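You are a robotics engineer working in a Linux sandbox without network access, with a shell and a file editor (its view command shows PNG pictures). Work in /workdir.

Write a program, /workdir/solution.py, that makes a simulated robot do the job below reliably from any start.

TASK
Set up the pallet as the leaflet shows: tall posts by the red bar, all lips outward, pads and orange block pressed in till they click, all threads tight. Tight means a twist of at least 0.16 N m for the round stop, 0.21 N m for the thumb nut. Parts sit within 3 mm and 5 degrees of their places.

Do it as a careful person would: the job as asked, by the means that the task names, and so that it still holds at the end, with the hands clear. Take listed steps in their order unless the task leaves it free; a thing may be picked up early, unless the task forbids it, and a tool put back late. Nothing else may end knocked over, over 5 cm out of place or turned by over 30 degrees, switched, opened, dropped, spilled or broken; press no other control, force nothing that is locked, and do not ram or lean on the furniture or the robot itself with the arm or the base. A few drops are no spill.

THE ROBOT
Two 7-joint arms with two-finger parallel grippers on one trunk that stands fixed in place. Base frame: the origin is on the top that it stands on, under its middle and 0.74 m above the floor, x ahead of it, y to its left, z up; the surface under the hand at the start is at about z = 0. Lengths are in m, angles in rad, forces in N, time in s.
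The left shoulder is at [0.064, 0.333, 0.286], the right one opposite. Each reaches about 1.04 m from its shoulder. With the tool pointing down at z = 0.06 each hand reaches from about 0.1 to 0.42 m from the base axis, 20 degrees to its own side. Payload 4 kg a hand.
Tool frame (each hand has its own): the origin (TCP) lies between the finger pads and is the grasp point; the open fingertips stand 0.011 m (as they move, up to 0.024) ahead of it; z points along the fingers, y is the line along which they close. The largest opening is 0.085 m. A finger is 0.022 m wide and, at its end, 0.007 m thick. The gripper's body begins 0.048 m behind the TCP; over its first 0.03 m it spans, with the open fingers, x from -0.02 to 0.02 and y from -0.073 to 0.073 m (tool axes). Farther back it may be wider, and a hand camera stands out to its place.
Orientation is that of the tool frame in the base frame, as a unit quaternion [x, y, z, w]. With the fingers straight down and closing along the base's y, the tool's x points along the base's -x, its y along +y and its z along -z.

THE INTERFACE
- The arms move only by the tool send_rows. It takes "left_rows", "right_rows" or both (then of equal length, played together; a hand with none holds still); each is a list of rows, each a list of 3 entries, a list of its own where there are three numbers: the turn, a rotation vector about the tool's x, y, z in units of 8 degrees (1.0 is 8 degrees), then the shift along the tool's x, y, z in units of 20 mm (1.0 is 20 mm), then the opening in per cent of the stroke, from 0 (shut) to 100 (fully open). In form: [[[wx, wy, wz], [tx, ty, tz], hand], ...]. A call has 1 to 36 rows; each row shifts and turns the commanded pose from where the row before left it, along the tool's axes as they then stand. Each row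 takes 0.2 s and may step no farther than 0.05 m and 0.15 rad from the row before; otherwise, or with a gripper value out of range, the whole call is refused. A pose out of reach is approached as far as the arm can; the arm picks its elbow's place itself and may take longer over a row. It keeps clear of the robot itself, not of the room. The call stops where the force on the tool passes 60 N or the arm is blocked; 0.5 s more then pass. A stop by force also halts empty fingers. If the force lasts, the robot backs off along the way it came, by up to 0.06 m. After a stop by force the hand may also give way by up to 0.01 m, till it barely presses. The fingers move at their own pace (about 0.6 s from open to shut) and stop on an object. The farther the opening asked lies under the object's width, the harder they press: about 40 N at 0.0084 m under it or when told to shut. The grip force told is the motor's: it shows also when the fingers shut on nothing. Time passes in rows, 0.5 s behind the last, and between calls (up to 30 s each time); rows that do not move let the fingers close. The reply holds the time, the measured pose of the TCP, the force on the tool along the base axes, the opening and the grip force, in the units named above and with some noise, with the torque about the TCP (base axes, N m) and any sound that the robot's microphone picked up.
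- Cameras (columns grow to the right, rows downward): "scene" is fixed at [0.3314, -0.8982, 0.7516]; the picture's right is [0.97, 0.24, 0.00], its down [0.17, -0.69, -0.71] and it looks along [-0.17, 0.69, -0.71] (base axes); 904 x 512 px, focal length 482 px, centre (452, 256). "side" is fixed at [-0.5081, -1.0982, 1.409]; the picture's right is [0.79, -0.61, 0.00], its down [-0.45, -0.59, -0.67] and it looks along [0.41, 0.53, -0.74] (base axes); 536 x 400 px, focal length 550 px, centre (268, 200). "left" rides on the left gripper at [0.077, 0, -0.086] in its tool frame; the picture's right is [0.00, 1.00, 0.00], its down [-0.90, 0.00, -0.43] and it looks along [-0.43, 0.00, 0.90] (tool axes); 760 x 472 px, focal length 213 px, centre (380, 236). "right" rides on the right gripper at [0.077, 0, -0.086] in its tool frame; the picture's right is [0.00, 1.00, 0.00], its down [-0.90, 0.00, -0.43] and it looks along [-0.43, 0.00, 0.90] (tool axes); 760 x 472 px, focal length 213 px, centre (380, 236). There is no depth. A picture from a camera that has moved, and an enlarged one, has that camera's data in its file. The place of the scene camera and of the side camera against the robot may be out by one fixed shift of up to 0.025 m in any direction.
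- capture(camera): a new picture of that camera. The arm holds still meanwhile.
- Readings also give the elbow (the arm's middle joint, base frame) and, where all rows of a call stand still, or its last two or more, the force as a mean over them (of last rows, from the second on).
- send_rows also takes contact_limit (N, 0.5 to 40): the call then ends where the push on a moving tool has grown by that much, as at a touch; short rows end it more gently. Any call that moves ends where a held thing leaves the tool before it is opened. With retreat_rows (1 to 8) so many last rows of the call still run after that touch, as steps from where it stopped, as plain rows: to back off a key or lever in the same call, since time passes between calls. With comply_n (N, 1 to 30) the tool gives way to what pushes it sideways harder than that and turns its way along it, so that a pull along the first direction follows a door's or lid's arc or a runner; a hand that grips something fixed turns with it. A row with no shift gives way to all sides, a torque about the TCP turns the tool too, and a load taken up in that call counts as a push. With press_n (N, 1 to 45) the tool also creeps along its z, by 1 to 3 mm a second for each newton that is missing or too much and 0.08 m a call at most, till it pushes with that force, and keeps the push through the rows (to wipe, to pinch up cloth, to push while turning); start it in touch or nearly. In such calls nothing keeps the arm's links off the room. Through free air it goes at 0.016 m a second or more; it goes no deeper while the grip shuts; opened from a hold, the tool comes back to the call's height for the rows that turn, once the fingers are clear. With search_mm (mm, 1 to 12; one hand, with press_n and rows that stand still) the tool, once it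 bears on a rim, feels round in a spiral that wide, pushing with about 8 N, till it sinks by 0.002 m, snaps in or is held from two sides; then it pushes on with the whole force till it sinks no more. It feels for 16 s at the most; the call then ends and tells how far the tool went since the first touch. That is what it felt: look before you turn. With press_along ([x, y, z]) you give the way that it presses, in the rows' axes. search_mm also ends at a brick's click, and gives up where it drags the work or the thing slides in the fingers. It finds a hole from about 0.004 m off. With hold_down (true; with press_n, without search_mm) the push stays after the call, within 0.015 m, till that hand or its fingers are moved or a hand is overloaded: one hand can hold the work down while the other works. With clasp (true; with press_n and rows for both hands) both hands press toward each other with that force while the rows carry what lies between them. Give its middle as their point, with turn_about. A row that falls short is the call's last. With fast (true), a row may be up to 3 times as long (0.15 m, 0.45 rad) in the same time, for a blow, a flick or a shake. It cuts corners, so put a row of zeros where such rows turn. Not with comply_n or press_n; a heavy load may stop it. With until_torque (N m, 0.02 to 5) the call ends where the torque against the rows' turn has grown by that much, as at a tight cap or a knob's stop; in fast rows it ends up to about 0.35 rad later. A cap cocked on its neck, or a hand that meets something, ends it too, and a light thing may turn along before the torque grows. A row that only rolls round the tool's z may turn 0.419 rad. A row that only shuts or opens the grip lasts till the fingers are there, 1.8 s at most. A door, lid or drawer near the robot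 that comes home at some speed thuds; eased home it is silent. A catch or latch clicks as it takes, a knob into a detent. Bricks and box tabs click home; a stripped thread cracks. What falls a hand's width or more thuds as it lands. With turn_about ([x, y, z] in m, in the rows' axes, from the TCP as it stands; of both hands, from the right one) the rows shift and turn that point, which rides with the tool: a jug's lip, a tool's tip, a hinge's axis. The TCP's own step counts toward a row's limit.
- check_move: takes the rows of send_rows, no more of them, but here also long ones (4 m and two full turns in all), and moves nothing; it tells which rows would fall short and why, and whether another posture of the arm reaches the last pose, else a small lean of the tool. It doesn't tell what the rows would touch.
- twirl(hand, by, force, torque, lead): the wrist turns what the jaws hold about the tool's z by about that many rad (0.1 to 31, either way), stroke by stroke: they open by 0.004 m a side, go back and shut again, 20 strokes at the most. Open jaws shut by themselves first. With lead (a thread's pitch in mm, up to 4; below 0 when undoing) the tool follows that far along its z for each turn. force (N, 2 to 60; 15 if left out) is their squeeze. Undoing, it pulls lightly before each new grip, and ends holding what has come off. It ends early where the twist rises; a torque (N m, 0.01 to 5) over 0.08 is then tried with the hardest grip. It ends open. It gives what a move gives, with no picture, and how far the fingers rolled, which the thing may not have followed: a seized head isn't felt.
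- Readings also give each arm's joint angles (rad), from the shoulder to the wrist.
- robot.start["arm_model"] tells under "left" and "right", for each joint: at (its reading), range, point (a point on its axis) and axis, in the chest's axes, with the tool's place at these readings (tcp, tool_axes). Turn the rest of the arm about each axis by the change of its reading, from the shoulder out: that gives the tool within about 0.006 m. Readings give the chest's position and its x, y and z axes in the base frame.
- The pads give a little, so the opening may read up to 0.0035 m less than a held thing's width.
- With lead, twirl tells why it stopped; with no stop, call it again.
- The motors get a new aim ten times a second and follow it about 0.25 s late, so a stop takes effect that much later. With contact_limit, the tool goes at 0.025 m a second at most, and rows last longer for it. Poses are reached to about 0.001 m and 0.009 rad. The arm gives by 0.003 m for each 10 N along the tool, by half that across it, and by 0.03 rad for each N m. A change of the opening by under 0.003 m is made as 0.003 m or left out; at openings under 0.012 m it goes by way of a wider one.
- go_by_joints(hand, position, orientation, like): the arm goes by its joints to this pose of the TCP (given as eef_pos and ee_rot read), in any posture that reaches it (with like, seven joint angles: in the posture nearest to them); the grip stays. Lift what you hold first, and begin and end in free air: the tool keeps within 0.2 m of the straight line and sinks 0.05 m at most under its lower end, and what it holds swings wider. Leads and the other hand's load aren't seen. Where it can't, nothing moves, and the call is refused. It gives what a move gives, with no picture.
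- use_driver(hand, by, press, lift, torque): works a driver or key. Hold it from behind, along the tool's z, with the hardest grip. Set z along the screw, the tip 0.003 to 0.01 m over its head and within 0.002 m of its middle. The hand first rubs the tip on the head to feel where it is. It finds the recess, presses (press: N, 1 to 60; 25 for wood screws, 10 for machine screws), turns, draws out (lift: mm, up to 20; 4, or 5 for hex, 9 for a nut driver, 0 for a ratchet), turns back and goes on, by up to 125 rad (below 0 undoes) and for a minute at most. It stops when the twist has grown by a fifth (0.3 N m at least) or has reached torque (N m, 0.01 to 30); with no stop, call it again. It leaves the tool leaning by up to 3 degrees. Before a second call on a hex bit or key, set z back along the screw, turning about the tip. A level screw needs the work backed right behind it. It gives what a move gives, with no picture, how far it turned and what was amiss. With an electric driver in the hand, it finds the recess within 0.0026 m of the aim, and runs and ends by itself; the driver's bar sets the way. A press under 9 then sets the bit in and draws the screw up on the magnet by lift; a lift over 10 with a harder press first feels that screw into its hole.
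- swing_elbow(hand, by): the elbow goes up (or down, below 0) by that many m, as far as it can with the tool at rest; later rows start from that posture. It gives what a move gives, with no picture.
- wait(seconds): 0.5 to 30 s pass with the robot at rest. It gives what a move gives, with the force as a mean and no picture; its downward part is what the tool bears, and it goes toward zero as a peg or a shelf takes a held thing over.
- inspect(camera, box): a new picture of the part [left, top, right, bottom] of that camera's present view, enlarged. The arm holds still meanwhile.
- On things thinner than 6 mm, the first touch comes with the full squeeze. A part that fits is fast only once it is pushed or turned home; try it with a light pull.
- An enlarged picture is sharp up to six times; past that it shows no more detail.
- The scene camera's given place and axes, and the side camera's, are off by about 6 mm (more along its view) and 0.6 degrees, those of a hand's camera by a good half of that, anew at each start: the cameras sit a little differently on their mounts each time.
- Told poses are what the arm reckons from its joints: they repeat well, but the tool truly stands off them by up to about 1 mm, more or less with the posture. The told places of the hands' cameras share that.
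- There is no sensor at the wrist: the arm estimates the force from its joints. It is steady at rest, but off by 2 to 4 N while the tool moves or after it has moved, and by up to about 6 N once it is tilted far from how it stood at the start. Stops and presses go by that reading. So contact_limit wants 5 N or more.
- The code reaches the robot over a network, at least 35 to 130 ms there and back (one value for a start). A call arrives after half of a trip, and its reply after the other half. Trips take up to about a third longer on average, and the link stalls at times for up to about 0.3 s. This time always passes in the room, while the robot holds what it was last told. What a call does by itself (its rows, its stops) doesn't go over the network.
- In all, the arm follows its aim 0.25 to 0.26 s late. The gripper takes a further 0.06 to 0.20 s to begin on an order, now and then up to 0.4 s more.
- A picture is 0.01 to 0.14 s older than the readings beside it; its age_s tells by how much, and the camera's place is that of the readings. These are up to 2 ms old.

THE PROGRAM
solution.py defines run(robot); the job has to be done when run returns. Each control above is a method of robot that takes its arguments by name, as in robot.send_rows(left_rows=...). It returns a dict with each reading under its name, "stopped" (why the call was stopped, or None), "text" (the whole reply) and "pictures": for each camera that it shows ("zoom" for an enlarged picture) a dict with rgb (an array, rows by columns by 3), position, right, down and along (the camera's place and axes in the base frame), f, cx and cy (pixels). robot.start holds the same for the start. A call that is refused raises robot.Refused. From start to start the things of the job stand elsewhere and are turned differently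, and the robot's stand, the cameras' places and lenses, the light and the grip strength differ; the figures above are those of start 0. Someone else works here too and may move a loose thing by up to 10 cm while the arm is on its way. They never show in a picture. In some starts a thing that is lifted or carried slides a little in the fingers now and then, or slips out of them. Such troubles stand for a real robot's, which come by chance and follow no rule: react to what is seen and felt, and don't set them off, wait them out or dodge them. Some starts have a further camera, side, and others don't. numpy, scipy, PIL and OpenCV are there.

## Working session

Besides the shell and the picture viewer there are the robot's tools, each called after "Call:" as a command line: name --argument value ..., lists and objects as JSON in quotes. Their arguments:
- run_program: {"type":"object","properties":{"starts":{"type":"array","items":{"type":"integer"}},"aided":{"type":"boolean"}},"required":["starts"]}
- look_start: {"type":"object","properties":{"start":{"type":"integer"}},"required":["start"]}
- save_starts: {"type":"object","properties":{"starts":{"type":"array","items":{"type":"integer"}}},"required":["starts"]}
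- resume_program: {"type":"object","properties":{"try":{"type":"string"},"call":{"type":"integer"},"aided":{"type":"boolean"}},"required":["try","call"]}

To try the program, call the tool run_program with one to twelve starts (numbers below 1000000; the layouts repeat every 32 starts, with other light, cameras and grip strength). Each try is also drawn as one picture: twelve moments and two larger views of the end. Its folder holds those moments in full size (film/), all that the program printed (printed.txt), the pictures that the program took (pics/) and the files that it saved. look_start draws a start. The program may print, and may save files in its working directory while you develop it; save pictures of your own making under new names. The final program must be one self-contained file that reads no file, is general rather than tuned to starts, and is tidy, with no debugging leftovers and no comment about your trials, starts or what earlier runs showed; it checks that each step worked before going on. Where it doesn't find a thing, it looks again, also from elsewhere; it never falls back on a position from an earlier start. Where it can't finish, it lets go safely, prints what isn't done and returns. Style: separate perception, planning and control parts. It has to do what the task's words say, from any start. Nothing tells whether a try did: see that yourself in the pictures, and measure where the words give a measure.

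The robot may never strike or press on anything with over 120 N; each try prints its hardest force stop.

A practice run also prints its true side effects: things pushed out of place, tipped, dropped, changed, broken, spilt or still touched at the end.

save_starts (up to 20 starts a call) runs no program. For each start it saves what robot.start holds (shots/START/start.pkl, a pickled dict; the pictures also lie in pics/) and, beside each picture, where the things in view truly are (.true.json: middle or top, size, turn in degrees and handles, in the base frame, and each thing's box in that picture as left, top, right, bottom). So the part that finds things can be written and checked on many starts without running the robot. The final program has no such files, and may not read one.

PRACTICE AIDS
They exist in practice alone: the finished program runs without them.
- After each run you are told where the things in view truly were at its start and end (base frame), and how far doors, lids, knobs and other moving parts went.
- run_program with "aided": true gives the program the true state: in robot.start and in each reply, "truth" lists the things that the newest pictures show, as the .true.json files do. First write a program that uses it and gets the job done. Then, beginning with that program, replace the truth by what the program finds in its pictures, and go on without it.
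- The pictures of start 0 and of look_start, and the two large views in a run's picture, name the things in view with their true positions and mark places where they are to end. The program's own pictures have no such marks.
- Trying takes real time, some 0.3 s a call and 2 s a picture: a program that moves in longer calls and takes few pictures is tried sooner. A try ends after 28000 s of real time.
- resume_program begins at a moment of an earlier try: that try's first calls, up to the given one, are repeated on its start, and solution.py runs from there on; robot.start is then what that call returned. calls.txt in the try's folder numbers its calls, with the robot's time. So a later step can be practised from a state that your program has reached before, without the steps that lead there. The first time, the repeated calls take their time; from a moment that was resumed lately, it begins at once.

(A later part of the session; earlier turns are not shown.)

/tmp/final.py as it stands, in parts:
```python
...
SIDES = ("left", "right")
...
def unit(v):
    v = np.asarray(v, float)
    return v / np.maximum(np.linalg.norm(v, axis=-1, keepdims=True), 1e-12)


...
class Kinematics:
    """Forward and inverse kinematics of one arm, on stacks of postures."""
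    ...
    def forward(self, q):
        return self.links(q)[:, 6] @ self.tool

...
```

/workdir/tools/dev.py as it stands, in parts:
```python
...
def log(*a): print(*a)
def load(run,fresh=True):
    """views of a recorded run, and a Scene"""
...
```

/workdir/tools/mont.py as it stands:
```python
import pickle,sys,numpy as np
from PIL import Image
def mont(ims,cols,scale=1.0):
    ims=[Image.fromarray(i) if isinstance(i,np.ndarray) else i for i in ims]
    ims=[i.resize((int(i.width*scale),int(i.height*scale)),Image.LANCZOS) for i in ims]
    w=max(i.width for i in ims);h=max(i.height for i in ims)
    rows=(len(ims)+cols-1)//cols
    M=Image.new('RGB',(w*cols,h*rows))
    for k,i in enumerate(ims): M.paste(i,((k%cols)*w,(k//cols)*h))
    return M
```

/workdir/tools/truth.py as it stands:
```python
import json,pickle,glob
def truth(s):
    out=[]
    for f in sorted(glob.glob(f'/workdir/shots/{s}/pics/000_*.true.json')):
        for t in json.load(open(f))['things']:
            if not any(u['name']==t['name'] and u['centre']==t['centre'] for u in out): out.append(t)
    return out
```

View /workdir/runs/034_start61/film.png

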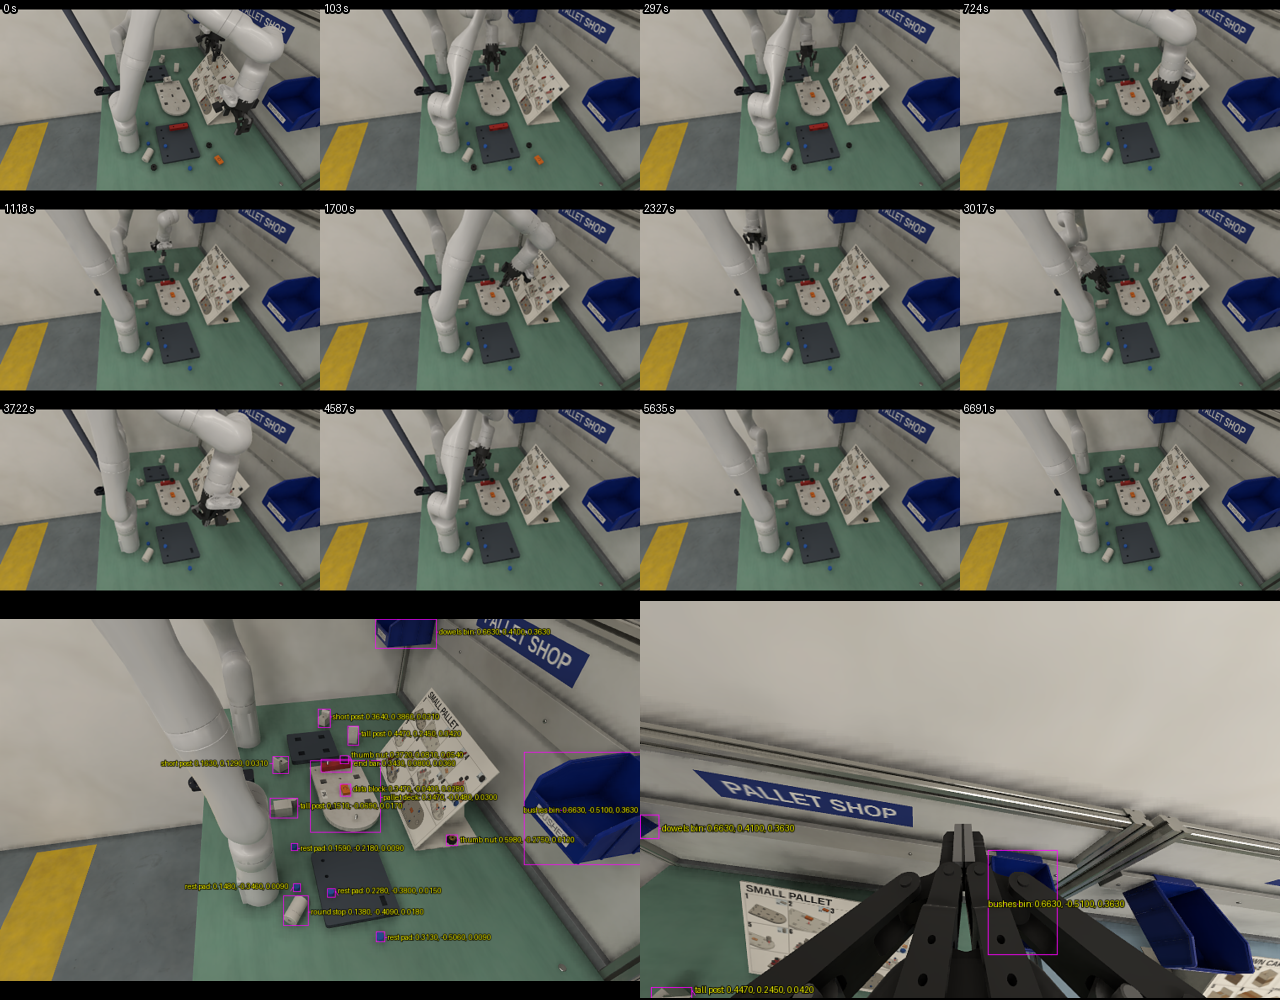

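```bash
cd /workdir; cat src/11_parts.py; ls runs/034_start61/film; python3 - <<'E'
from PIL import Image
import glob
fs=sorted(glob.glob('/workdir/runs/034_start61/film/*'))
im=Image.open(fs[-1]); print(fs[-1],im.size)
E
```

```text
def deck_shape():
    angle = np.linspace(-np.pi / 2, np.pi / 2, 13)
    outline = np.vstack([np.column_stack([65 + 85 * np.cos(angle), 85 * np.sin(angle)]), [(-150, 85), (-150, -85)]])
    edges = [loft(*[np.column_stack([outline, np.full(len(outline), z)]) for z in (-14, 0)]),
             rim(rectangle(24.4, 10.4, 0, (-8, 0)))]
    edges += [rim(rectangle(20.4, 20.4, 0, (x, y))) for x in (-68, 52) for y in (-56, 56)]
    plate = box((-150, -85, -14), (65, 85, 0)) + rod((65, 0, -14), (65, 0, 0), 84.5)
    studs = joined(rod((-128, y, 0), (-128, y, 32), 3) for y in (28, -28)) + rod((112, 0, 0), (112, 0, 16), 4)
    return Shape("cream", plate, edges, 2.5, unseen=studs + box((-135, -70, -26), (100, 70, -10)))


def post_shape(height):
    profile = np.array([(-19, 0), (19, 0), (19, height + 20), (14, height + 20), (9, height + 13.5), (9, height),
                        (-19, height)])
    edges = [loft(*[np.column_stack([np.full(len(profile), x), profile]) for x in (-17, 17)]),
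             loft(rectangle(16.6, 16.6, -12), rectangle(20, 20, -10.3), rectangle(20, 20, 0)),
             rim(ring(4.2, height, 16, (0, -3)))]
    solids = (box((-17, -19, 0), (17, 19, height)) + box((-17, 9, height - 2), (17, 19, height + 14))
              + box((-17, 14, height), (17, 19, height + 20)) + box((-9.5, -9.5, -12), (9.5, 9.5, 2)))
    return Shape("cream", solids, edges)


def pad_shape():
    edges = [lathe((2.85, -7), (3.85, -5.75), (3.85, 0), (8.8, 0), (8.8, 9.2), (7.7, 10.8))]
    return Shape("blue", rod((0, 0, 0), (0, 0, 10.6), 8.8) + rod((0, 0, -6.8), (0, 0, 2), 3.8), edges, 1, folds=0)


def block_shape():
    edges = [loft(rectangle(38, 22, 0, corner=0.5), rectangle(40, 24, 1, corner=1.5),
                  rectangle(40, 24, 11, corner=1.5), rectangle(38, 22, 12, corner=0.5)),
             loft(rectangle(24, 10, -8), rectangle(24, 10, 0)), rim(ring(6.6, 12, 24))]
    return Shape("orange", box((-20, -12, 0), (20, 12, 12)) + box((-12, -5, -8), (12, 5, 2)), edges, folds=2)


def bar_shape():
    edges = [loft(rectangle(24, 100, -10, corner=4), rectangle(24, 100, 10, corner=4))]
    edges += [rim(ring(3.6, 10 * up, 16, (0, y))[::up]) for up in (1, -1) for y in (28, -28)]
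    return Shape("red", box((-12, -49.5, -10), (12, 49.5, 10)), edges, folds=2, flips=True)


def stop_shape():
    edges = [lathe((17.5, 0), (17.5, 57.7), (15.2, 60)), rim(ring(4.3, 0, 16)[::-1]), rim(ring(5, 60, 16)),
             groove(17.5, 17.3)]
    return Shape("cream", rod((0, 0, 0), (0, 0, 60), 17.5), edges, folds=0)


def nut_shape():
    lobes = 13 + 0.9 * np.cos(np.arange(48) * np.pi / 3)
    edges = [loft(ring(lobes, 4, 48), ring(lobes, 17, 48)), lathe((8, 0), (8, 4)),
             rim(ring(3.3, 17, 16)), rim(ring(3.3, 0, 16)[::-1])]
    return Shape("black", rod((0, 0, 4), (0, 0, 17), 13.2) + rod((0, 0, 0), (0, 0, 6), 8), edges, folds=8)


def tray_shape(length, width, height):
    edges = [loft(rectangle(length, width, 0, corner=8), rectangle(length, width, height, corner=8))]
    return Shape("slate", box((-length / 2, -width / 2, 0), (length / 2, width / 2, height)), edges, 3,
                 folds=4 if length == width else 2)


def leaflet_shape():
    """A card that leans back along y over its flat foot."""
    lean = pose((0, -95, 1), rot(X * np.radians(62)))
    edges = [loft(*[apply(lean, rectangle(420, 298, z, (0, 149))) for z in (-1, 1)])]
    card = box((-210, 0, -3), (210, 298, 1)).moved(pose(lean[:3, 3] * MM, lean[:3, :3]))
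    foot, prop = box((-210, -96, -2), (210, 96, 2)), box((-130, -5, 0), (130, 75, 160))
    return Shape("cream", card + foot, edges, 6, unseen=prop)


# The bench's top, and what stands about it: x points to its back, y along it to the wall.
BENCH = np.array([0.425, 0.65])
BENCH_TOP = Shape("bench", box((-425, -650, -30), (425, 650, 0)),
                  [loft(*[rectangle(850, 1300, z) for z in (-30, 0)])], 12)
BINS = box((248, -530, 310), (430, -390, 416)) + box((248, 390, 310), (430, 530, 416))
ROOM = (box((410, -1500, -100), (900, 1500, 1500)) + box((-1500, 670, -100), (900, 1200, 1500)) + BINS
        + box((-425, -1500, -100), (425, -720, 150)) + box((150, -1500, 0), (425, -720, 700)))

DECK, DECK_TOP = deck_shape(), 26 * MM
# The deck's top, and the holes, label and screws on it.
DECK_FACE = box((-147, -82, -0.1), (65, 82, 0)) + rod((65, 0, -0.1), (65, 0, 0), 82)
DECK_MARKS = joined(box((x - a, y - b, -1), (x + a, y + b, 0)) for x, y, a, b in [
    (-68, 56, 10, 10), (-68, -56, 10, 10), (52, 56, 10, 10), (52, -56, 10, 10), (-8, 0, 12, 5), (-8, -68, 20, 8),
    (-130, 70, 4, 4), (-130, -70, 4, 4), (-70, 0, 4, 4), (55, 0, 4, 4)]) + DECK.bulk[2:5]
# The large things: their shape, the height of its origin, and the heights at which to look for it.
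LARGE = {"leaflet": (leaflet_shape(), 0, (0.001, 0.05, 0.1, 0.15, 0.2, 0.25)), "deck": (DECK, DECK_TOP, (0.025,)),
         "pad board": (tray_shape(210, 180, 14), 0, (0.013,)), "post holder": (tray_shape(170, 170, 18), 0, (0.017,))}
FLOORS = np.array([0, 6, 14, 18, 26]) * MM
LOBES = turn(Z, np.pi / 8)[:3, :3]


@dataclass(eq=False)
class Kind:
    """A sort of part. Lengths are in mm."""
    shape: Shape
    count: int
    pinches: list       # where fingers can press: closing axis, width, middle, half breadth, half height, cost
    rests: list         # how it can be set down: which way is then up, and how shaky that is
    top: tuple          # the middle of the face that is up when it is mounted
    entry: float        # how far above its seat it meets its hole or stud
    sunk: float         # how far above its seat it may stay under a light push
    fussy: float = 1.0  # how much a leaning hand is to be shunned when it is put in
    clicks: bool = False
    pitch: float = 0.0
    tight: float = 0.0  # the least twist that its thread has to bear, in N m
    stem: float = 0.0   # the width of a pinch that leaves the rest of it free for the other hand


def post_kind(height):
    middle = height / 2
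    return Kind(post_shape(height), 2, [(X, 34, middle * Z, 19, middle, 0), (Y, 38, middle * Z, 17, middle, 1)],
                [(Z, 1.2), (X, 0), (-X, 0), (Y, 0), (-Y, 0)], (0, -6, height), entry=12, sunk=2)


KINDS = {
    "block": Kind(block_shape(), 1, [(Y, 24, 6 * Z, 18, 5, 0), (X, 40, 6 * Z, 10, 5, 0.3)],
                  [(Z, 1), (X, 1.5), (-Z, 0)], (0, 0, 12), entry=8, sunk=2, fussy=4, clicks=True),
    "bar": Kind(bar_shape(), 1, [(X, 24, 0 * Y, 45, 10, 0), (Z, 20, 0 * Y, 45, 12, 0),
                                 (X, 24, 34 * Y, 12, 10, 1.2), (Z, 20, 34 * Y, 12, 12, 1.2)],
                [(Z, 0), (X, 0), (Y, 2)], (0, 0, 10), entry=32, sunk=2, fussy=2),
    "nut": Kind(nut_shape(), 2, [(LOBES @ X, 26, 10.5 * Z, 5, 6.5, 0)], [(Z, 0), (LOBES @ X, 1)], (0, 0, 17),
                entry=12, sunk=7, fussy=2, pitch=1.0, tight=0.21),
    "stop": Kind(stop_shape(), 1, [(X, 35, 29 * Z, 0, 28, 0), (Z, 60, 30 * Z, 10, 10, 6)], [(Z, 0.5), (X, 1)],
                 (0, 0, 60), entry=16, sunk=8, pitch=1.25, tight=0.16),
    "tall post": post_kind(52),
    "short post": post_kind(30),
    "pad": Kind(pad_shape(), 4, [(X, 18, 4.7 * Z, 0, 4.7, 0), (X, 8, -3 * Z, 0, 3, 0)], [(Z, 1), (X, 0.5), (-Z, 0)],
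                (0, 0, 11), entry=7, sunk=2, fussy=6, clicks=True, stem=8),
}
SHAPES = {name: kind.shape for name, kind in KINDS.items()}
00_0s.png
01_103s.png
02_297s.png
03_724s.png
04_1118s.png
05_1700s.png
06_2327s.png
07_3017s.png
08_3722s.png
09_4587s.png
10_5635s.png
11_6691s.png
/workdir/runs/034_start61/film/11_6691s.png (640, 400)
```

```bash
cd /workdir; cat src/40_space.py src/42_grasp.py
```

```text
# =============================================================================
# Planning
# =============================================================================

SWIVELS = (0, 0.35, -0.35, 0.7, -0.7, 1.05, -1.05)
BALLS = np.array([(link, share, radius) for link, radius, shares in ((0, 0.06, np.linspace(0.42, 1, 6)),
                                                                     (1, 0.053, np.linspace(0.15, 1, 7)),
                                                                     (2, 0.048, (0.15, 0.3))) for share in shares])


class Space:
    """Where one arm can go among the obstacles."""

    def __init__(self, arm, bench, floor, standing):
        self.arm, self.kinematics, self.bench = arm, arm.kinematics, bench
        self.standing, self.obstacles = standing, floor + standing

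    def hand_room(self, tools, points, floor=True):
        """For each tool pose, how far the points that ride with the tool keep from the obstacles."""
        obstacles = self.obstacles if floor else self.standing
        rooms = [obstacles.distance(apply(tools[k:k + 400].astype(np.float32), points.astype(np.float32)), 0.03).min(1)
                 for k in range(0, len(tools), 400)]
        return np.concatenate(rooms) if rooms else np.zeros(0)

    def arm_room(self, q):
        """For each posture, how far the links keep from the obstacles, and the hand from the upper arm."""
        joints, tool = self.kinematics.joints(q)
        chain = np.concatenate([joints[:, [1, 3, 5]], tool[:, None, :3, 3]], 1)
        link, share = BALLS[:, 0].astype(int), BALLS[:, 1, None]
        balls = chain[:, link] * (1 - share) + chain[:, link + 1] * share
        room = (self.obstacles.distance(balls, 0.12) - BALLS[:, 2]).min(1)
        corners = apply(tool, rectangle(0.15, 0.14, -0.08, (0.02, 0))) - chain[:, :1]
        corners = np.concatenate([corners, tool[:, None, :3, 3] - chain[:, :1]], 1)
        upper = (chain[:, 1] - chain[:, 0])[:, None]
        along = np.clip((corners * upper).sum(2) / (upper ** 2).sum(2), 0, 1)[..., None]
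        return np.minimum(room, np.linalg.norm(corners - along * upper, axis=2).min(1) - 0.06)

    def strain(self, q, room):
        """The cost of postures that come near the joints' ends or the obstacles."""
        play = self.kinematics.play(q)
        cost = 1.5 * ramp(play, 0.3, 0) ** 2 + 2 * ramp(room, 0.05, 0.01)
        return np.where((play > 0.05) & (room > 0.012), cost, np.inf)

    def postures(self, tools, exact=True, swivels=SWIVELS):
        """The best posture for each tool pose, and its cost (infinite where there is none)."""
        best, costs = np.zeros((len(tools), 7)), np.full(len(tools), np.inf)
        wrist = tools[:, :3, 3] - self.kinematics.hand * tools[:, :3, 2]
        span = np.linalg.norm(wrist - self.kinematics.shoulder, axis=1)
        within = (span > 0.24) & (span < 0.735)
        for swivel in swivels:
            todo = np.flatnonzero(within & (costs > 0.3 + 0.6 * abs(swivel)))
            q = self.kinematics.guess(tools[todo], swivel)
            ok = self.kinematics.play(q) > (0 if exact else 0.1)
            todo, q = todo[ok], q[ok]
            if exact and len(todo):
                q, ok = self.kinematics.follow(q, tools[todo], 4)
                todo, q = todo[ok], q[ok]
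            if len(todo):
                cost = self.strain(q, self.arm_room(q)) + 0.6 * abs(swivel)
                better = cost < costs[todo]
                best[todo[better]], costs[todo[better]] = q[better], cost[better]
        return best, costs

    def glide(self, q, tools):
        """Follows the tool through poses as rows would: the postures reached, as far as they are sound."""
        reached = []
        for tool in tools:
            (q,), (ok,) = self.kinematics.follow(q[None], tool[None])
            if not ok or self.arm_room(q[None])[0] < 0.008:
                break
            reached.append(q)
        return reached

    def path(self, goal, points, rng, laden=False):
        """Postures that lead clear of everything from the arm's own to the goal, or None.

        A laden hand also keeps over the bench.
        """
        def room_at(q):
            tools = self.kinematics.forward(q)
            inside = (BENCH - np.abs(apply(inverse(self.bench), tools[:, :3, 3])[:, :2])).min(1)
            return np.min([self.arm_room(q), self.hand_room(tools, points), inside / 3 + (not laden)], 0)

        def free(a, b):
            q = np.linspace(a, b, int(np.abs(b - a).max() / 0.03) + 2)
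            away = np.abs(q[:, None] - ends).max(2)
            return (room_at(q) > np.minimum((at_ends - 2 * MM + 0.04 * away).min(1), 0.022)).all()

        ends = np.array([self.arm.q, goal])
        tools, at_ends = self.kinematics.forward(ends), room_at(ends)
        if free(*ends):
            return [goal]
        for height in (0.05, 0.12, 0.2):
            raised, ok = self.kinematics.follow(ends, shifted(tools, height * Z), 8)
            way = [ends[0], *raised[ok], goal]
            if all(free(a, b) for a, b in zip(way, way[1:])):
                return self._shortened(way, free)
        trees = [[(end, None)] for end in ends]
        low, high = self.kinematics.limits.T + [[0.1], [-0.1]]
        for k in range(1500):
            aim = np.clip(ends[0] + rng.random() * (goal - ends[0]) + rng.normal(0, 0.3 + k / 800, 7), low, high)
            first = self._grow(trees[k % 2], aim, free, 1)
            second = self._grow(trees[1 - k % 2], first[0], free, 20)
            if second[0] is first[0]:
                halves = [self._branch(node) for node in ((first, second) if k % 2 == 0 else (second, first))]
                return self._shortened(halves[0][::-1] + halves[1][1:], free)
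        return None

    @staticmethod
    def _grow(tree, aim, free, steps):
        node = min(tree, key=lambda item: np.abs(item[0] - aim).sum())
        for _ in range(steps):
            far = np.abs(aim - node[0]).max()
            q = aim if far < 0.5 else node[0] + (aim - node[0]) * 0.5 / far
            if node[0] is aim or not free(node[0], q):
                break
            node = (q, node)
            tree.append(node)
        return node

    @staticmethod
    def _branch(node):
        postures = []
        while node:
            postures.append(node[0])
            node = node[1]
        return postures

    @staticmethod
    def _shortened(way, free):
        kept, k = [], 0
        while k < len(way) - 1:
            k = next((j for j in range(len(way) - 1, k + 1, -1) if free(way[k], way[j])), k + 1)
            kept.append(way[k])
        return kept


SLACK_MM, FINGER_DEPTH_MM = 10, 38
BACK_OFF, HANDS_OFF, RISE, DUMP_HEIGHT, SHOVE = 0.05, 0.1, 0.065, 0.15, 0.05


@dataclass
class Grasps:
    """Poses of the tool in a part's frame, with the width between the fingers (mm) and how poor the hold is."""
    poses: np.ndarray
    widths: np.ndarray
    costs: np.ndarray

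    def __getitem__(self, which):
        return Grasps(self.poses[which], self.widths[which], self.costs[which])


def tip_places(contact, body, wider, axes, floors, offset):
    """The best places for the fingertips (mm) on the contact points, for each way of keeping off the floors.

    The fingers keep off the points of the body that are wider than the pinch.
    """
    reach = np.abs(contact).max() + 14
    tips = ground_grid((offset - 14, -reach), (offset + 14.1, reach), 1 + (reach > 30)).reshape(-1, 3)[:, [0, 2, 1]]
    local = (body @ axes)[None] - tips[:, None]
    tips = tips[~((np.abs(local[..., 0]) < 22) & (local[..., 2] < -FINGER_DEPTH_MM)).any(1)]
    local = (wider @ axes)[None] - tips[:, None]
    tips = tips[~((np.abs(local[..., 0]) < 12.3) & (local[..., 2] < 1.3)).any(1)]
    if not len(tips):
        return []
    local = (contact @ axes)[None] - tips[:, None]
    inside = np.minimum(11 - np.abs(local[..., 0]), -local[..., 2])
    cover, bite = ramp(inside, 0, 3), inside.max(1)
    middle = cover @ contact / np.maximum(cover.sum(1), 1e-6)[:, None]
    costs = (3 * ramp(bite, 7, 1.5) ** 2 + (1 - cover.sum(1) / cover.sum(1).max(initial=1e-6)) ** 2
             + np.abs(middle[:, 0]) / 25 + np.where(bite < 2.5, np.inf, 0))
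    ends = np.stack([(tips + side * 11 * X) @ axes.T for side in (1, -1)])
    clear = [level - (ends @ normal).max(0) for normal, level in floors if normal @ axes[:, 2] > 0.45]
    limits = [np.all([room >= need for room, need in zip(clear, needs)], 0)
              for needs in itertools.product((-np.inf, -2, 2.3), repeat=len(clear))]
    limits += [np.where(inside > 0, -local[..., 2], 0).max(1) <= depth for depth in (7.1, 16)]
    aimed = costs + (0.2 if offset else 0.01) * np.abs(tips[:, 0] - offset)
    chosen = {np.where(fits, aimed, np.inf).argmin() for fits in limits if np.isfinite(costs[fits]).any()}
    return [(tips[k] @ axes.T, costs[k]) for k in sorted(chosen)]


@functools.cache
def grasps_for(name):
    """A part's grasps: each of its pinches, come at from all round the closing axis."""
    kind, found = KINDS[name], []
    for axis, width, middle, breadth, height, extra in kind.pinches:
        pinch = pose(middle * MM, frame(X if abs(axis[2]) else Z, axis))
        contact = np.array([(u, 0, v) for u in np.linspace(-breadth, breadth, 2 * int(breadth / 3) + 1)
                            for v in np.linspace(-height, height, 15)])
        skin = apply(inverse(pinch), kind.shape.solids.skin(4 * MM)) / MM
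        body, wider = (np.unique(np.round(points * (1, 0, 1), 1), axis=0)
                       for points in (skin, skin[np.abs(skin[:, 1]) > width / 2 + 1]))
        floors = [(normal, (body @ normal).max()) for normal in (X, -X, Z, -Z)]
        if kind.shape.corners[:, 2].min() < -MM < MM < middle[2]:
            floors.append((-Z, middle[2]))
        for step in range(24 if kind.shape.folds == 1 or middle[1] else 13):
            axes = rot(step * np.pi / 12 * Y) @ DOWN
            for offset in (0, 0.36 * max(breadth, 11), -0.36 * max(breadth, 11))[:1 if step % 6 else 3]:
                for tip, cost in tip_places(contact, body, wider, axes, floors, offset):
                    tool = pinch @ pose(tip * MM - fingertip(width * MM) * axes[:, 2], axes)
                    found += [(either, width, cost + extra) for either in (tool, tool @ turn(Z, np.pi))]
    return Grasps(*map(np.array, zip(*found)))


def set_down(name, place):
    """The poses in which a part can be left at a place on the bench, and how shaky each is."""
    shape, options = SHAPES[name], []
    for up, shaky in KINDS[name].rests:
        axes = frame(up, np.eye(3)[np.abs(up).argmin()]).T
        for yaw in circle(8 if shape.folds or not up[2] else 1):
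            R = rot(yaw * Z) @ axes
            options.append((pose(place - R @ shape.middle * (1, 1, 0) - (shape.corners @ R[2]).min() * Z, R), shaky))
    return options


def free_places(scene, thing, count):
    """Roomy places on the bench, in easy reach, the best first."""
    ground = scene.ground(0.02, 0.09)
    room = (scene.bulk(thing) + scene.trunk).distance(ground + 0.012 * Z, 0.11)
    reach = np.array([np.linalg.norm((ground - arm.kinematics.shoulder)[:, :2], axis=1) for arm in scene.arms])
    far_back = ramp(apply(inverse(scene.bench), ground)[:, 0], 0.1, 0.3)
    worth = (20 * room - 4 * np.abs(reach - 0.45).min(0) - ramp(np.abs(reach - 0.46).max(0), 0.15, 0.3)
             - np.linalg.norm(ground - thing.middle, axis=1) - 3 * far_back)
    worth[room < min(thing.shape.radius + 0.02, 0.05)] = -np.inf
    places = []
    while len(places) < count and np.isfinite(worth.max()):
        places.append(ground[worth.argmax()])
        away = np.linalg.norm(ground - places[-1], axis=1)
        worth = np.where(away < 0.07, -np.inf, worth - 0.5 * ramp(away, 0.3, 0))
    return places


@dataclass
class Reach:
    """How an arm gets at a part: the tool's pose there, and its postures when drawn back and when raised."""
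    arm: Arm
    tool: np.ndarray
    drawn_back: np.ndarray
    raised: np.ndarray


class Station:
    """A pose that a part may have on its way, and what it costs each arm to hold it there with each grasp."""

    def __init__(self, spaces, shape, T, grasps, cost=0.0, fussy=0.5, drop=0.0, rise=RISE, rough=False):
        self.spaces, self.pose, self.grasps, self.cost, self.rise = spaces, T, grasps, cost, rise
        tools = (T @ shape.twins(12 if rough else 24) if shape else T[None])[:, None] @ grasps.poses
        self.tools, costs = tools, np.full((len(spaces),) + tools.shape[:2], np.inf)
        self.falls = np.zeros(tools.shape[:2])
        lean = np.arccos(np.clip(-tools[..., 2, 2], -1, 1))
        awkward = 0.8 * lean + fussy * (lean / 0.8) ** 2 + 1.5 * ramp(lean, 0.8, 1.05)
        for width in np.unique(grasps.widths).tolist():
            where = np.nonzero((lean < 1.06) & (grasps.widths == width))
            skin = hand_skin(width + SLACK_MM, 0.011 if rough else 0.005, width)
            lift = np.maximum(1.7 * MM - apply(tools[where], skin[ConvexHull(skin).vertices])[..., 2].min(1), 0)
            tools[where], self.falls[where] = shifted(tools[where], lift[:, None] * Z), lift
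            where, lift = tuple(index[lift <= drop] for index in where), lift[lift <= drop]
            for space, total in zip(spaces, costs):
                _, own = space.postures(tools[where], False, SWIVELS[:3] if rough else SWIVELS)
                room = np.zeros(len(own))
                room[np.isfinite(own)] = space.hand_room(tools[where][np.isfinite(own)], skin, floor=False)
                cramped = np.where(room > 1.2 * MM, 2 * ramp(room, 6 * MM, MM) ** 2, np.inf)
                total[where] = own + cramped + 0.4 * lift / MM + awkward[where]
        self.options = costs

    @property
    def costs(self):
        return self.options.min(1)

    @property
    def costs_to_take(self):
        return np.where(self.falls > 0.3 * MM, np.inf, self.options).min(1)

    def reach(self, arm, grasp):
        """Checks the best way for that arm and grasp in full; strikes it out and gives None if it fails."""
        space, width = self.spaces[arm], int(self.grasps.widths[grasp])
        twin = self.options[arm, :, grasp].argmin()
        tool = self.tools[twin, grasp]
        back = tool @ pose(np.linspace(0, -BACK_OFF, 7)[:, None] * Z)
        up = shifted(tool, np.linspace(0, self.rise, 9)[:, None] * Z)
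        if (space.hand_room(back, hand_skin(width + SLACK_MM, 0.004), floor=False).min() > MM
                and space.hand_room(up, hand_skin(width, 0.004), floor=False).min() > MM):
            for swivel in SWIVELS:
                (q,), (cost,) = space.postures(tool[None], swivels=(swivel,))
                ways = [space.glide(q, line[::2]) if cost < 2.5 else [] for line in (back, up)]
                if [len(way) for way in ways] == [4, 5]:
                    return Reach(space.arm, tool, ways[0][-1], ways[1][-1])
        self.options[arm, twin, grasp] = np.inf
        return None

    def easiest(self):
        """The best reach of all that bears checking, or None."""
        while np.isfinite(self.costs.min(initial=np.inf)):
            reach = self.reach(*np.unravel_index((self.costs + self.grasps.costs).argmin(), self.costs.shape))
            if reach:
                return reach
        return None


REGRASP, HANDOVER = 4.0, 3.0


@dataclass
class Handover:
    """How a part goes from hand to hand in the air: each arm's reach at it, and the grasp of the second."""
    giver: Reach
    taker: Reach
    grasp: Grasps


def hands_apart(first, second):
    """How far two hands keep from each other while one comes to its grasp on a part and the other leaves its own."""
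    rooms = []
    for still, moving in ((first, second), (second, first)):
        width = int(moving.widths[0])
        way = moving.poses[0] @ pose(np.array([0, -0.012, -0.03])[:, None] * Z)
        solids = hand(still.widths[0] * MM).moved(still.poses[0])
        rooms.append(solids.distance(apply(way, hand_skin(width + SLACK_MM, 0.005, width))).min())
    return min(rooms)


class Meeting:
    """A station in the air: held by its stem, the part goes over into a grasp of the other hand that suits the goal."""

    def __init__(self, goal, kind, grasps):
        self.goal, self.shape, self.grasps = goal, kind.shape, grasps
        self.onward = goal.costs[::-1] + goal.grasps.costs
        self.costs = np.where(grasps.widths == kind.stem, HANDOVER + self.onward.min(1, keepdims=True), np.inf)

    def reach(self, arm, grasp):
        """Finds the handover from that arm and grasp; strikes them out and gives None if there is none."""
        held, spaces = self.grasps[[grasp]], [self.goal.spaces[arm], self.goal.spaces[1 - arm]]
        for k in np.argsort(self.onward[arm])[:min(np.isfinite(self.onward[arm]).sum(), 16)]:
            wanted = self.goal.grasps[[k]]
            taken = max((replace(wanted, poses=twin @ wanted.poses) for twin in self.shape.twins(4)),
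                        key=functools.partial(hands_apart, held))
            if hands_apart(held, taken) > 2.5 * MM and self.goal.reach(1 - arm, k):
                reaches = self._place(spaces, (held, taken))
                if reaches:
                    return Handover(*reaches, taken)
        self.costs[arm, grasp] = np.inf
        return None

    @staticmethod
    def _place(spaces, grasps):
        """Where over the bench both arms can hold the part at ease: the reach of each."""
        rng, count = np.random.default_rng(0), 2000
        poses = pose(rng.uniform((0.2, -0.2, 0.13), (0.5, 0.2, 0.3), (count, 3)),
                     Rotation.from_quat(rng.normal(size=(count, 4))).as_matrix())
        poses = poses[(np.abs(apply(inverse(spaces[0].bench), poses[:, :3, 3])[:, :2]) < BENCH - 0.08).all(1)]
        tools = [poses @ grasp.poses[0] for grasp in grasps]
        postures, costs = zip(*(space.postures(own, swivels=SWIVELS[:5]) for space, own in zip(spaces, tools)))
        total = sum(costs) + 4 * poses[:, 2, 3] + sum(ramp(own[:, 2, 2], -0.3, 0.7) for own in tools)
        for k in np.argsort(total)[:min(np.isfinite(total).sum(), 40)]:
            lines = [own[k] @ pose(np.linspace(0, -HANDS_OFF, 6)[:, None] * Z) for own in tools]
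            ways = [space.glide(q[k], line) if space.hand_room(line, hand_skin(40, 0.012)).min() > 0.025 else []
                    for space, q, line in zip(spaces, postures, lines)]
            first, second = (replace(space.arm, q=q[k]).links() for space, q in zip(spaces, postures))
            if [len(way) for way in ways] == [6, 6] and first.distance(second.skin(0.03)).min() > 0.05:
                return [Reach(space.arm, line[0], way[-1], way[0]) for space, line, way in zip(spaces, lines, ways)]
        return None


class Route:
    """Plans how a part gets to its seat: straight, by way of the other hand, or set down and taken anew."""

    def __init__(self, scene, thing, seat, shunned=()):
        """Without a seat, the part is only to be cleared out of the way."""
        self.scene, self.thing, self.seat = scene, thing, seat
        self.kind, self.grasps = KINDS[thing.kind], grasps_for(thing.kind)
        self.spaces = [scene.space(arm, thing, parked=True) for arm in scene.arms]
        self.places, self.stations, self.values, self.next = free_places(scene, thing, 12), [], np.zeros(0), None
        self.ends = []
        if seat is not None:
            goal = self._goal(self.grasps)
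            self.ends = [goal, Meeting(goal, self.kind, self.grasps)]
        self.start = Station(self.spaces, thing.shape, thing.pose, self.grasps, drop=0.4 * MM)
        for arm, tool in shunned:
            if np.linalg.norm(tool[:3, 3] - thing.middle) < 0.06:
                self.start.options[scene.arms.index(arm)] += 3 * ramp(angle_between(self.start.tools, tool), 1.0, 0.2)

    def _goal(self, grasps):
        rise = RISE + self.kind.entry * MM / 2
        return Station(self.spaces, self.thing.shape, self.seat, grasps, fussy=self.kind.fussy, rise=rise)

    def _station(self, T, shaky, grasps):
        drop = 5 * MM if shaky < 1 else MM
        return Station(self.spaces, self.thing.shape, T, grasps, shaky + REGRASP, drop=drop, rough=True)

    def _widen(self, count):
        """Takes more places to set the part down into account, and finds what remains to be done from each."""
        self.stations += [self._station(T, shaky, self.grasps) for place in self.places[:count]
                       for T, shaky in set_down(self.thing.kind, place)]
        self.places = self.places[count:]
        self.values = np.array([np.inf if self.ends else station.cost for station in self.stations])
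        for _ in range(3 if self.ends else 0):
            onward = self._onward().min(0) + self.grasps.costs
            self.values = np.array([station.cost + (station.costs_to_take + onward).min() for station in self.stations])

    def _onward(self):
        """For each station and each end: the cost of bringing the part there with each arm and grasp, and on."""
        costs = [station.costs + value for station, value in zip(self.stations, self.values)]
        return np.reshape(costs + [end.costs for end in self.ends], (-1,) + self.start.costs.shape)

    def first_leg(self):
        """How to pick the part up: the reach, the grasp, and the cost of the whole route; None if there is none."""
        for count, good in ((0, 1.7 * REGRASP), (3, 3.2 * REGRASP), (4, 6 * REGRASP), (5, np.inf)):
            self._widen(count)
            for _ in range(300):
                totals = self._onward() + self.start.costs + self.grasps.costs
                if not totals.min(initial=np.inf) < good:
                    break
                k, arm, grasp = np.unravel_index(totals.argmin(), totals.shape)
                pick, self.next = self.start.reach(arm, grasp), (self.stations + self.ends)[k]
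                if pick and self.next.reach(arm, grasp):
                    log("plan", pick.arm.side, eul(self.next.pose) if self.next in self.stations else type(self.next).__name__, "cost", totals.min().round(1), "grasp", eul(self.grasps.poses[grasp]), self.grasps.costs[grasp].round(1), "pick", self.start.costs[arm, grasp].round(1))
                    return pick, self.grasps[[grasp]], totals.min()
        return None

    def second_leg(self, arm, held):
        """Where to take the part as it is now held: the reach or the handover, and whether that is at the seat."""
        index = self.scene.arms.index(arm)

        def choices():
            if self.next in self.ends:
                yield self._goal(held), True
                yield Meeting(self.ends[0], self.kind, held), False
            for count in (0 if self.stations else 3, 9):
                self._widen(count)
                costs = [min(value, 99) + station.costs[index].min() - 99 * (station is self.next)
                         for station, value in zip(self.stations, self.values)]
                for k in np.argsort(costs):
                    yield self._station(self.stations[k].pose, self.stations[k].cost - REGRASP, held), False

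        for station, is_seat in choices():
            while np.isfinite(station.costs[index, 0]):
                reach = station.reach(index, 0)
                if reach:
                    return reach, is_seat
        return None, False


def plan_turning(scene, thing, seat):
    """How to screw a part down from above: the arm, its posture, the tool on the seated part, and the stroke."""
    kind, step, best = KINDS[thing.kind], np.pi / 12, (0, None)
    width, top = kind.pinches[0][1], kind.top[2] * MM
    level = top - min(0.68 * top, 0.022) + fingertip(width * MM)
    tools = seat @ pose(level * Z, rot(-circle(24)[:, None] * Z) @ DOWN)
    for arm in scene.arms:
        space = scene.space(arm, thing, parked=True)
        skin = hand_skin(width + 16, 0.004, width)
        room = np.min([space.hand_room(shifted(tools, height * Z), skin) for height in (0, 0.015, 0.035)], 0)
        postures, costs = space.postures(tools)
        for first in np.flatnonzero(np.isfinite(costs)):
            arc = (first + np.arange(13)) % 24
            arc = arc[:np.append(room[arc] > 2.5 * MM, False).argmin()]
            way = space.glide(postures[first], tools[arc])
            stroke = min((len(way) - 2) * step, 2.5, 2.5 - abs(way[-1][6]) + len(way) * step) if way else 0
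            raised = space.glide(postures[first], shifted(tools[first], np.array([0.03, 0.06])[:, None] * Z))
            worth = stroke - 0.4 * costs[first] - 0.2 * abs(way[len(way) // 2][6]) + 2 if stroke > 0.4 else 0
            if worth > best[0] and len(raised) == 2:
                best = worth, (arm, raised[-1], tools[first], stroke)
    return best[1]


def plan_dump(scene, arm, thing):
    """A posture with the hand straight down, well over a free place."""
    places = np.reshape(free_places(scene, thing, 5), (-1, 1, 3))
    tools = pose(places + DUMP_HEIGHT * Z, rot(circle(8)[:, None] * Z) @ DOWN).reshape(-1, 4, 4)
    space = scene.space(arm, thing, parked=True)
    postures, costs = space.postures(tools)
    room = space.hand_room(shifted(tools, (0.04 - DUMP_HEIGHT) * Z), hand_skin(85, 0.01), floor=False)
    costs += np.arange(len(tools)) / 16 + np.where(room > 0.01, 0, np.inf)
    return postures[costs.argmin()] if np.isfinite(costs).any() else None


def plan_push(scene, thing):
    """How to press on a part's top with the shut fingers."""
    upright = thing.shape.twin_near(thing.pose, scene.deck.pose) if thing.shape.flips else thing.pose
    top, tip = KINDS[thing.kind].top, pose(fingertip(0) * Z, DOWN)
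    poses = [pose((top + offset * X) * MM) @ turn(Y, lean) @ turn(Z, angle) @ tip
             for offset in (0, 4, -4) for lean in (0, 0.25, -0.25) for angle in circle(4 if thing.shape.folds else 1)]
    pushes = Grasps(np.array(poses), np.zeros(len(poses), int), np.zeros(len(poses)))
    return Station([scene.space(arm, thing, parked=True) for arm in scene.arms], thing.shape, upright, pushes).easiest()


def shoves(body, way):
    """Poses of the shut fingers from which they meet the points of a body as they go that way."""
    axes = frame(Z, np.cross(Z, way))
    local, tips, costs = body @ axes, [], []
    low, high = local.min(0), local.max(0)
    asides, heights = np.linspace(low[1], high[1], 9)[1:-1], np.arange(low[2], high[2] - 3 * MM, 3 * MM)
    for aside, height in itertools.product(asides, heights):
        met = local[(np.abs(local[:, 1] - aside) < 5 * MM) & (local[:, 2] > height + 2 * MM), 0]
        if len(met):
            tips.append(axes @ (met.min() - 0.018, aside, height + fingertip(0)))
            costs.append(60 * abs(aside - local[:, 1].mean()) + 60 * height)
    tools = pose(np.reshape(tips, (-1, 1, 3)), axes @ rot(circle(4)[:, None] * Z) @ DOWN).reshape(-1, 4, 4)
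    return Grasps(tools, np.zeros(len(tools), int), np.repeat(costs, 4))


def plan_shove(scene, thing):
    """How to shove a part out of a tight place: the reach where that begins, and the way; None if there is none."""
    others, skin = scene.bulk(thing) + scene.trunk, hand_skin(0, 0.005)
    body, halo = (thing.solids.grown(by).skin(4 * MM) for by in (0, 0.025))
    body, halo = (points[points[:, 2] > thing.corners[:, 2].min() + 3 * MM] for points in (body, halo))
    spaces = [scene.space(arm, thing, parked=True) for arm in scene.arms]
    for way in sorted(ring(SHOVE, 0, 24), key=lambda way: (others.distance(halo + way) < 0).mean()):
        steps = np.linspace(0, way, 7)[:, None]
        rooms = others.distance(body + steps).min(1)
        inside = (BENCH - np.abs(apply(inverse(scene.bench), thing.middle + 3 * steps)[..., :2])).min((1, 2))
        if rooms.min() > min(rooms[0], 0) - MM and inside[-1] > min(inside[0], 0.03):
            starts = shoves(body, way)
            starts = starts[thing.solids.distance(apply(starts.poses, skin)).min(1) > 2 * MM]
            starts = starts[others.distance(apply(shifted(starts.poses, steps), skin)).min((0, 2)) > 1.5 * MM]
            reach = Station(spaces, None, np.eye(4), starts).easiest()
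            if reach:
                return reach, way
    return None


def next_leg(scene, kind, seat, shunned):
    """What to move next for a seat, its route and the first leg of that.

    That is the part of that kind that is easiest to mount, or else one that is in the way.
    If none of these can be picked up, there is no route.
    """
    loose = scene.loose()
    seated = SHAPES[kind].solids.moved(seat).skin(5 * MM)
    way_in = np.concatenate([seated + height * Z for height in (0, 0.015, 0.03)])
    blocking = [thing for thing in loose if thing.solids.distance(way_in).min() < 2 * MM][:1]
    wanted = [thing for thing in blocking or loose if thing.kind == kind]
    legs = []
    for thing in wanted:
        route = Route(scene, thing, seat, shunned)
        legs.append((thing, route, route.first_leg()))
        if legs[-1][2] and legs[-1][2][2] < 0.7 * REGRASP:
            break
    if any(leg for _, _, leg in legs):
        return min(legs, key=lambda item: item[2][2] if item[2] else np.inf)
    needed = np.concatenate([way_in] + [thing.solids.skin(5 * MM) for thing in blocking + wanted])
    gaps = {thing: thing.solids.distance(needed).min() for thing in loose if thing not in wanted}
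    for thing in sorted(gaps, key=gaps.get):
        route = Route(scene, thing, None, shunned) if gaps[thing] < 0.035 else None
        leg = route and route.first_leg()
        if leg:
            return thing, route, leg
    return (blocking + wanted)[0], None, None
```

```bash
cd /workdir; export PYTHONPATH=$PYTHONPATH:tools OMP_NUM_THREADS=1; python3 tools/lg.py '034_start61' 684 720 -a | cut -c1-170 | tail -8; cat tools/dev.py tools/rec.py | head -60; grep -h -E "left the tool" runs/0{1,2,3}*/log.txt | wc -l; grep -l -E "left the tool" runs/0{1,2,3}*/log.txt | wc -l; ls runs/0{1,2,3}*/log.txt | wc -l
```

```text
686 ===== nut
686 plan right Station cost 2.6 grasp [4.9 -11.8 32.6][-180. 30. -67.5] 0.7 pick 0.6
701 confirm nut 0.9 115 [1.7 -1.6 0.2 -1.1 -7.3 -2.8]
705 descent None [-0.7 0.2 -0.2 6.7 -3.8 -1.5] [-0.2 2. -0.3]
708 gripped nut 27.6 [0.47 1.9 0.31] 43.1
711 in hand 0.89 116 [-0.2 -0.6 -0.1 -0.2 5.4 4.] 27.6
717 hop right dq 0.03 dp 11.5 [-0. -0. 0. 0. -0. -0. -0.] stopped (right hand): the held thing left the tool; the commanded pose is now the measured one
717 TROUBLE nut the nut is not where it was
import glob,os,sys,pickle,time
sys.path.insert(0,'/workdir/tools')
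from mont import mont
for _f in sorted(glob.glob('/workdir/src/*.py')): exec(compile(open(_f).read(),_f,'exec'))
np.set_printoptions(precision=3,suppress=True,linewidth=170)
def overlay(shape,T,view,reach=1*MM,img=None,crop=False):
    im=view.rgb.copy() if img is None else img
    e=find_edges(shape,T,view,reach)
    px=view.project(apply(T,e.points))[0]
    for p,w,o in zip(px,e.weights,e.misfit(T)[0]):
        c=(0,255,0) if w>0.1 and abs(o)<0.5*MM else (255,255,0) if w>0.1 else (255,0,255)
        cv2.circle(im,tuple(np.round(p*16).astype(int).tolist()),12,c,-1,cv2.LINE_AA,4)
    return im
def wire(im,view,solids,col=(255,0,0)):
    for c in solids.corners():
        px,d=view.project(c)
        if (d>0.01).all(): cv2.polylines(im,[cv2.convexHull(np.round(px*8).astype(np.int32))],True,col,1,cv2.LINE_AA,3)
    return im
def start(s): return pickle.load(open(f'/workdir/shots/{s}/start.pkl','rb'))
def eul(T): return f"{(T[:3,3]*1e3).round(1)}{Rotation.from_matrix(T[:3,:3]).as_euler('xyz',degrees=True).round(1)}"
def log(*a): print(*a)
def load(run,fresh=True):
    """views of a recorded run, and a Scene"""
    d=pickle.load(open(glob.glob(f'/workdir/runs/{run}/rec.pkl')[0],'rb')); st=d['start']
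    arms=[Arm(h,Kinematics(st['arm_model'][h],np.array(st['chest position']))) for h in SIDES]
    mounts={}; views=[]
    for k,r in enumerate(d['rec']):
        p=dict(r['pic']); p['rgb']=cv2.imdecode(p['rgb'],1)
        m=mounts.setdefault(r['camera'],Mount())
        if not fresh: m.error=r['mount']
        v=View(p,m,Solids(*r['screens'])); v.camera=r['camera']; v.number=k; v.time=r['time']; v.arms=r['arms']; views.append(v)
    for a,(q,t,g) in zip(arms,d['rec'][-1]['arms']): a.q,a.tool,a.gap=q,t,g
    return views,Scene(arms),d
def things_of(d): return [Thing(k,(SHAPES[k] if k in SHAPES else LARGE[k][0]),T,s) for k,T,s in d['things']]
def crop(im,view,T,shape,size=300,m=1.25):
    c,dep=view.project(apply(T,shape.middle[None])); r=shape.radius*m*view.f/dep[0]
    M=np.array([[size/2/r,0,size/2-c[0,0]*size/2/r],[0,size/2/r,size/2-c[0,1]*size/2/r]])
    out=cv2.warpAffine(im,M,(size,size),flags=cv2.INTER_CUBIC); return out,M
def show(shape,T,view,size=300,gain=1.0,dots=True):
    out,M=crop(np.clip(view.rgb*gain,0,255).astype(np.uint8),view,T,shape,size)
    if dots:
        e=find_edges(shape,T,view,1*MM); px=view.project(apply(T,e.points))[0]@M[:,:2].T+M[:,2]
        for p,w,o in zip(px,e.weights,e.misfit(T)[0]):
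            cv2.circle(out,tuple(np.round(p*16).astype(int).tolist()),14,(0,255,0) if w>0.1 and abs(o)<0.5*MM else (255,255,0) if w>0.1 else (255,0,255),-1,cv2.LINE_AA,4)
    return out
exec(open('/workdir/tools/dev.py').read())
from truth import truth
COL={'tall post':'cream','short post':'cream','round stop':'cream','end bar':'red','rest pad':'blue','data block':'orange','thumb nut':'black'}
KIND={'round stop':'stop','end bar':'bar','rest pad':'pad','data block':'block','thumb nut':'nut'}
FL=[]
def log(*a): FL.append(a[1:])
def spots_of(run):
    s=int(run.split('start')[1]); views,sc,d=load(run,False); sc.bench=d.get('bench',np.eye(4)); sc.things=[t for t in things_of(d) if t.kind in LARGE] if 'things' in d else []
    for t in truth(s%32):
        if t['name'] not in COL: continue
        P=np.array(t['centre']); vs=[v for v in views if v.f>500 and v.camera in SIDES and np.linalg.norm(v.project(P[None])[0]-v.size/2)<90 and v.project(P[None])[1]>0.1]
        yield t,KIND.get(t['name'],t['name']),Spot(COL[t['name']],P+np.random.default_rng(0).normal(size=3)*0.004,vs[:4]),sc
if __name__=='__main__':
  for run in sys.argv[2:]:
    for t,kind,sp,sc in spots_of(run):
33
19
98
```

```bash
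cd /workdir; export PYTHONPATH=$PYTHONPATH:tools OMP_NUM_THREADS=1; cat > tools/drops.py <<'E'
exec(open('/workdir/tools/dev.py').read())
import re
def vec(s): return np.array(s.split(),float)
for f in sorted(glob.glob('/workdir/runs/0[23]*/log.txt')):
    L=open(f).read().split('\n'); kin=None
    for i,l in enumerate(L):
        if 'left the tool' in l and (' hop ' in l or ' stopped stopped' in l):
            if kin is None:
                try: st=pickle.load(open(f.replace('log.txt','rec.pkl'),'rb'))['start']
                except Exception: break
                kin={h:Kinematics(st['arm_model'][h],np.array(st['chest position'])) for h in SIDES}
            side='left' if 'left hand' in l else 'right'
            fr=next(x for x in L[i::-1] if ' from [' in x); a,b=[vec(x) for x in re.findall(r'\[([^\]]*)\]',fr)[:2]]
            g=next(x for x in L[i::-1] if ' gripped ' in x); kind=re.search(r'gripped ([a-z ]+?) \d',g).group(1)
            P=kin[side].forward(np.array([a,b]))[:,:3,3]*1e3
            dp=float(re.search(r'dp ([\d.]+)',l).group(1)) if ' hop ' in l else None
            fo=next((x for x in L[i:] if re.search(f' found {kind} 0\\.[6-9]',x)),None)
            Q=vec(re.search(r'\[([^\]]*)\]',fo).group(1)) if fo else None
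            at=P[1]+unit(P[0]-P[1])*dp if dp is not None else P[1]
            print(f[14:26],l.split('/')[0],'after',int(l.split('s/')[0])-int(g.split('s/')[0]),kind,'hop' if dp is not None else 'rows',P[0].round(),P[1].round(),dp,'->',None if Q is None else (Q.round(),round(np.linalg.norm((Q-at)[:2]))))
E
python3 tools/drops.py
```

```text
022_start38/ 266s after 9 block hop [ 401. -176.  112.] [239. 108. 123.] 238.2 -> (array([ 388., -101.,    8.]), 30)
022_start38/ 1740s after 3 pad rows [314. -64. 133.] [318. -65.  84.] None -> (array([328., -65.,   9.]), 10)
022_start40/ 275s after 11 block hop [ 270. -388.  105.] [244. 106. 126.] 0.5 -> (array([241., 108.,  26.]), 4)
025_start13/ 1541s after 16 pad rows [ 321. -111.  154.] [ 319. -113.  160.] None -> (array([ 323., -273.,   10.]), 160)
029_start22/ 437s after 36 block hop [ 251. -131.  123.] [ 255. -130.  123.] 1.3 -> (array([ 251., -128.,   34.]), 3)
029_start22/ 942s after 7 nut hop [ 183. -564.  101.] [ 375. -401.  119.] 0.8 -> (array([ 371., -398.,   14.]), 5)
029_start22/ 1340s after 10 stop hop [ 274. -315.  122.] [ 144. -125.  152.] 169.7 -> (array([ 284., -232.,   18.]), 55)
029_start24/ 1377s after 5 tall post hop [505. 127. 133.] [235. -10. 156.] 268.9 -> (array([586., 119.,  19.]), 112)
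029_start24/ 1515s after 6 tall post hop [373. -14. 210.] [131.  -3. 262.] 244.4 -> (array([373.,  25.,  19.]), 40)
029_start24/ 1680s after 2 short post rows [461.  75. 365.] [ 62. 141. 100.] None -> (array([122., 151.,  19.]), 61)
030_start2/l 260s after 5 short post hop [253. 615. 113.] [249. 617. 315.] 119.2 -> None
031_start2/l 631s after 3 bar rows [272. 213.  88.] [327. -12.  93.] None -> (array([320., -30.,  24.]), 20)
031_start2/l 1822s after 9 short post hop [454.  54.  93.] [ 471. -127.   95.] 23.1 -> (array([488., -81.,  19.]), 29)
032_start29/ 708s after 7 nut hop [ 162. -483.   99.] [ 381. -301.   89.] 191.1 -> (array([ 266., -452.,   28.]), 43)
032_start41/ 388s after 2 nut rows [618. -72. 419.] [ 290. -347.   85.] None -> (array([ 281., -360.,    0.]), 17)
032_start43/ 1170s after 2 stop rows [ 445. -187.  300.] [ 440. -169.   78.] None -> (array([ 323., -166.,   17.]), 117)
032_start43/ 1717s after 6 pad hop [ 311. -656.  101.] [ 373. -246.  145.] 243.1 -> (array([ 411., -487.,    9.]), 74)
033_start46/ 371s after 6 nut hop [ 214. -310.  110.] [391. -49. 154.] 87.8 -> (array([ 405., -161.,   17.]), 75)
033_start46/ 1588s after 11 short post hop [236.  46. 133.] [500.  81. 362.] 350.9 -> (array([252.,  43.,  45.]), 16)
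033_start52/ 322s after 2 bar rows [578.   3. 381.] [ 301. -177.   90.] None -> (array([ 303., -188.,   21.]), 11)
034_start57/ 1427s after 7 pad hop [ 335. -457.   97.] [ 458. -212.  129.] 54.3 -> (array([ 449., -279.,    7.]), 24)
034_start59/ 260s after 6 block hop [ 407. -385.   98.] [ 395. -131.  113.] 222.6 -> (array([ 413., -360.,    8.]), 10)
034_start59/ 1699s after 7 pad hop [ 228. -180.  108.] [144. 118. 203.] 133.8 -> (array([201.,  34.,  37.]), 44)
034_start60/ 1117s after 10 stop hop [435. -36. 111.] [ 323. -159.  145.] 72.6 -> (array([390., -90.,  15.]), 25)
034_start61/ 717s after 9 nut hop [ 162. -478.  218.] [ 402. -336.  194.] 11.5 -> (array([252., 284.,  10.]), 642)
```

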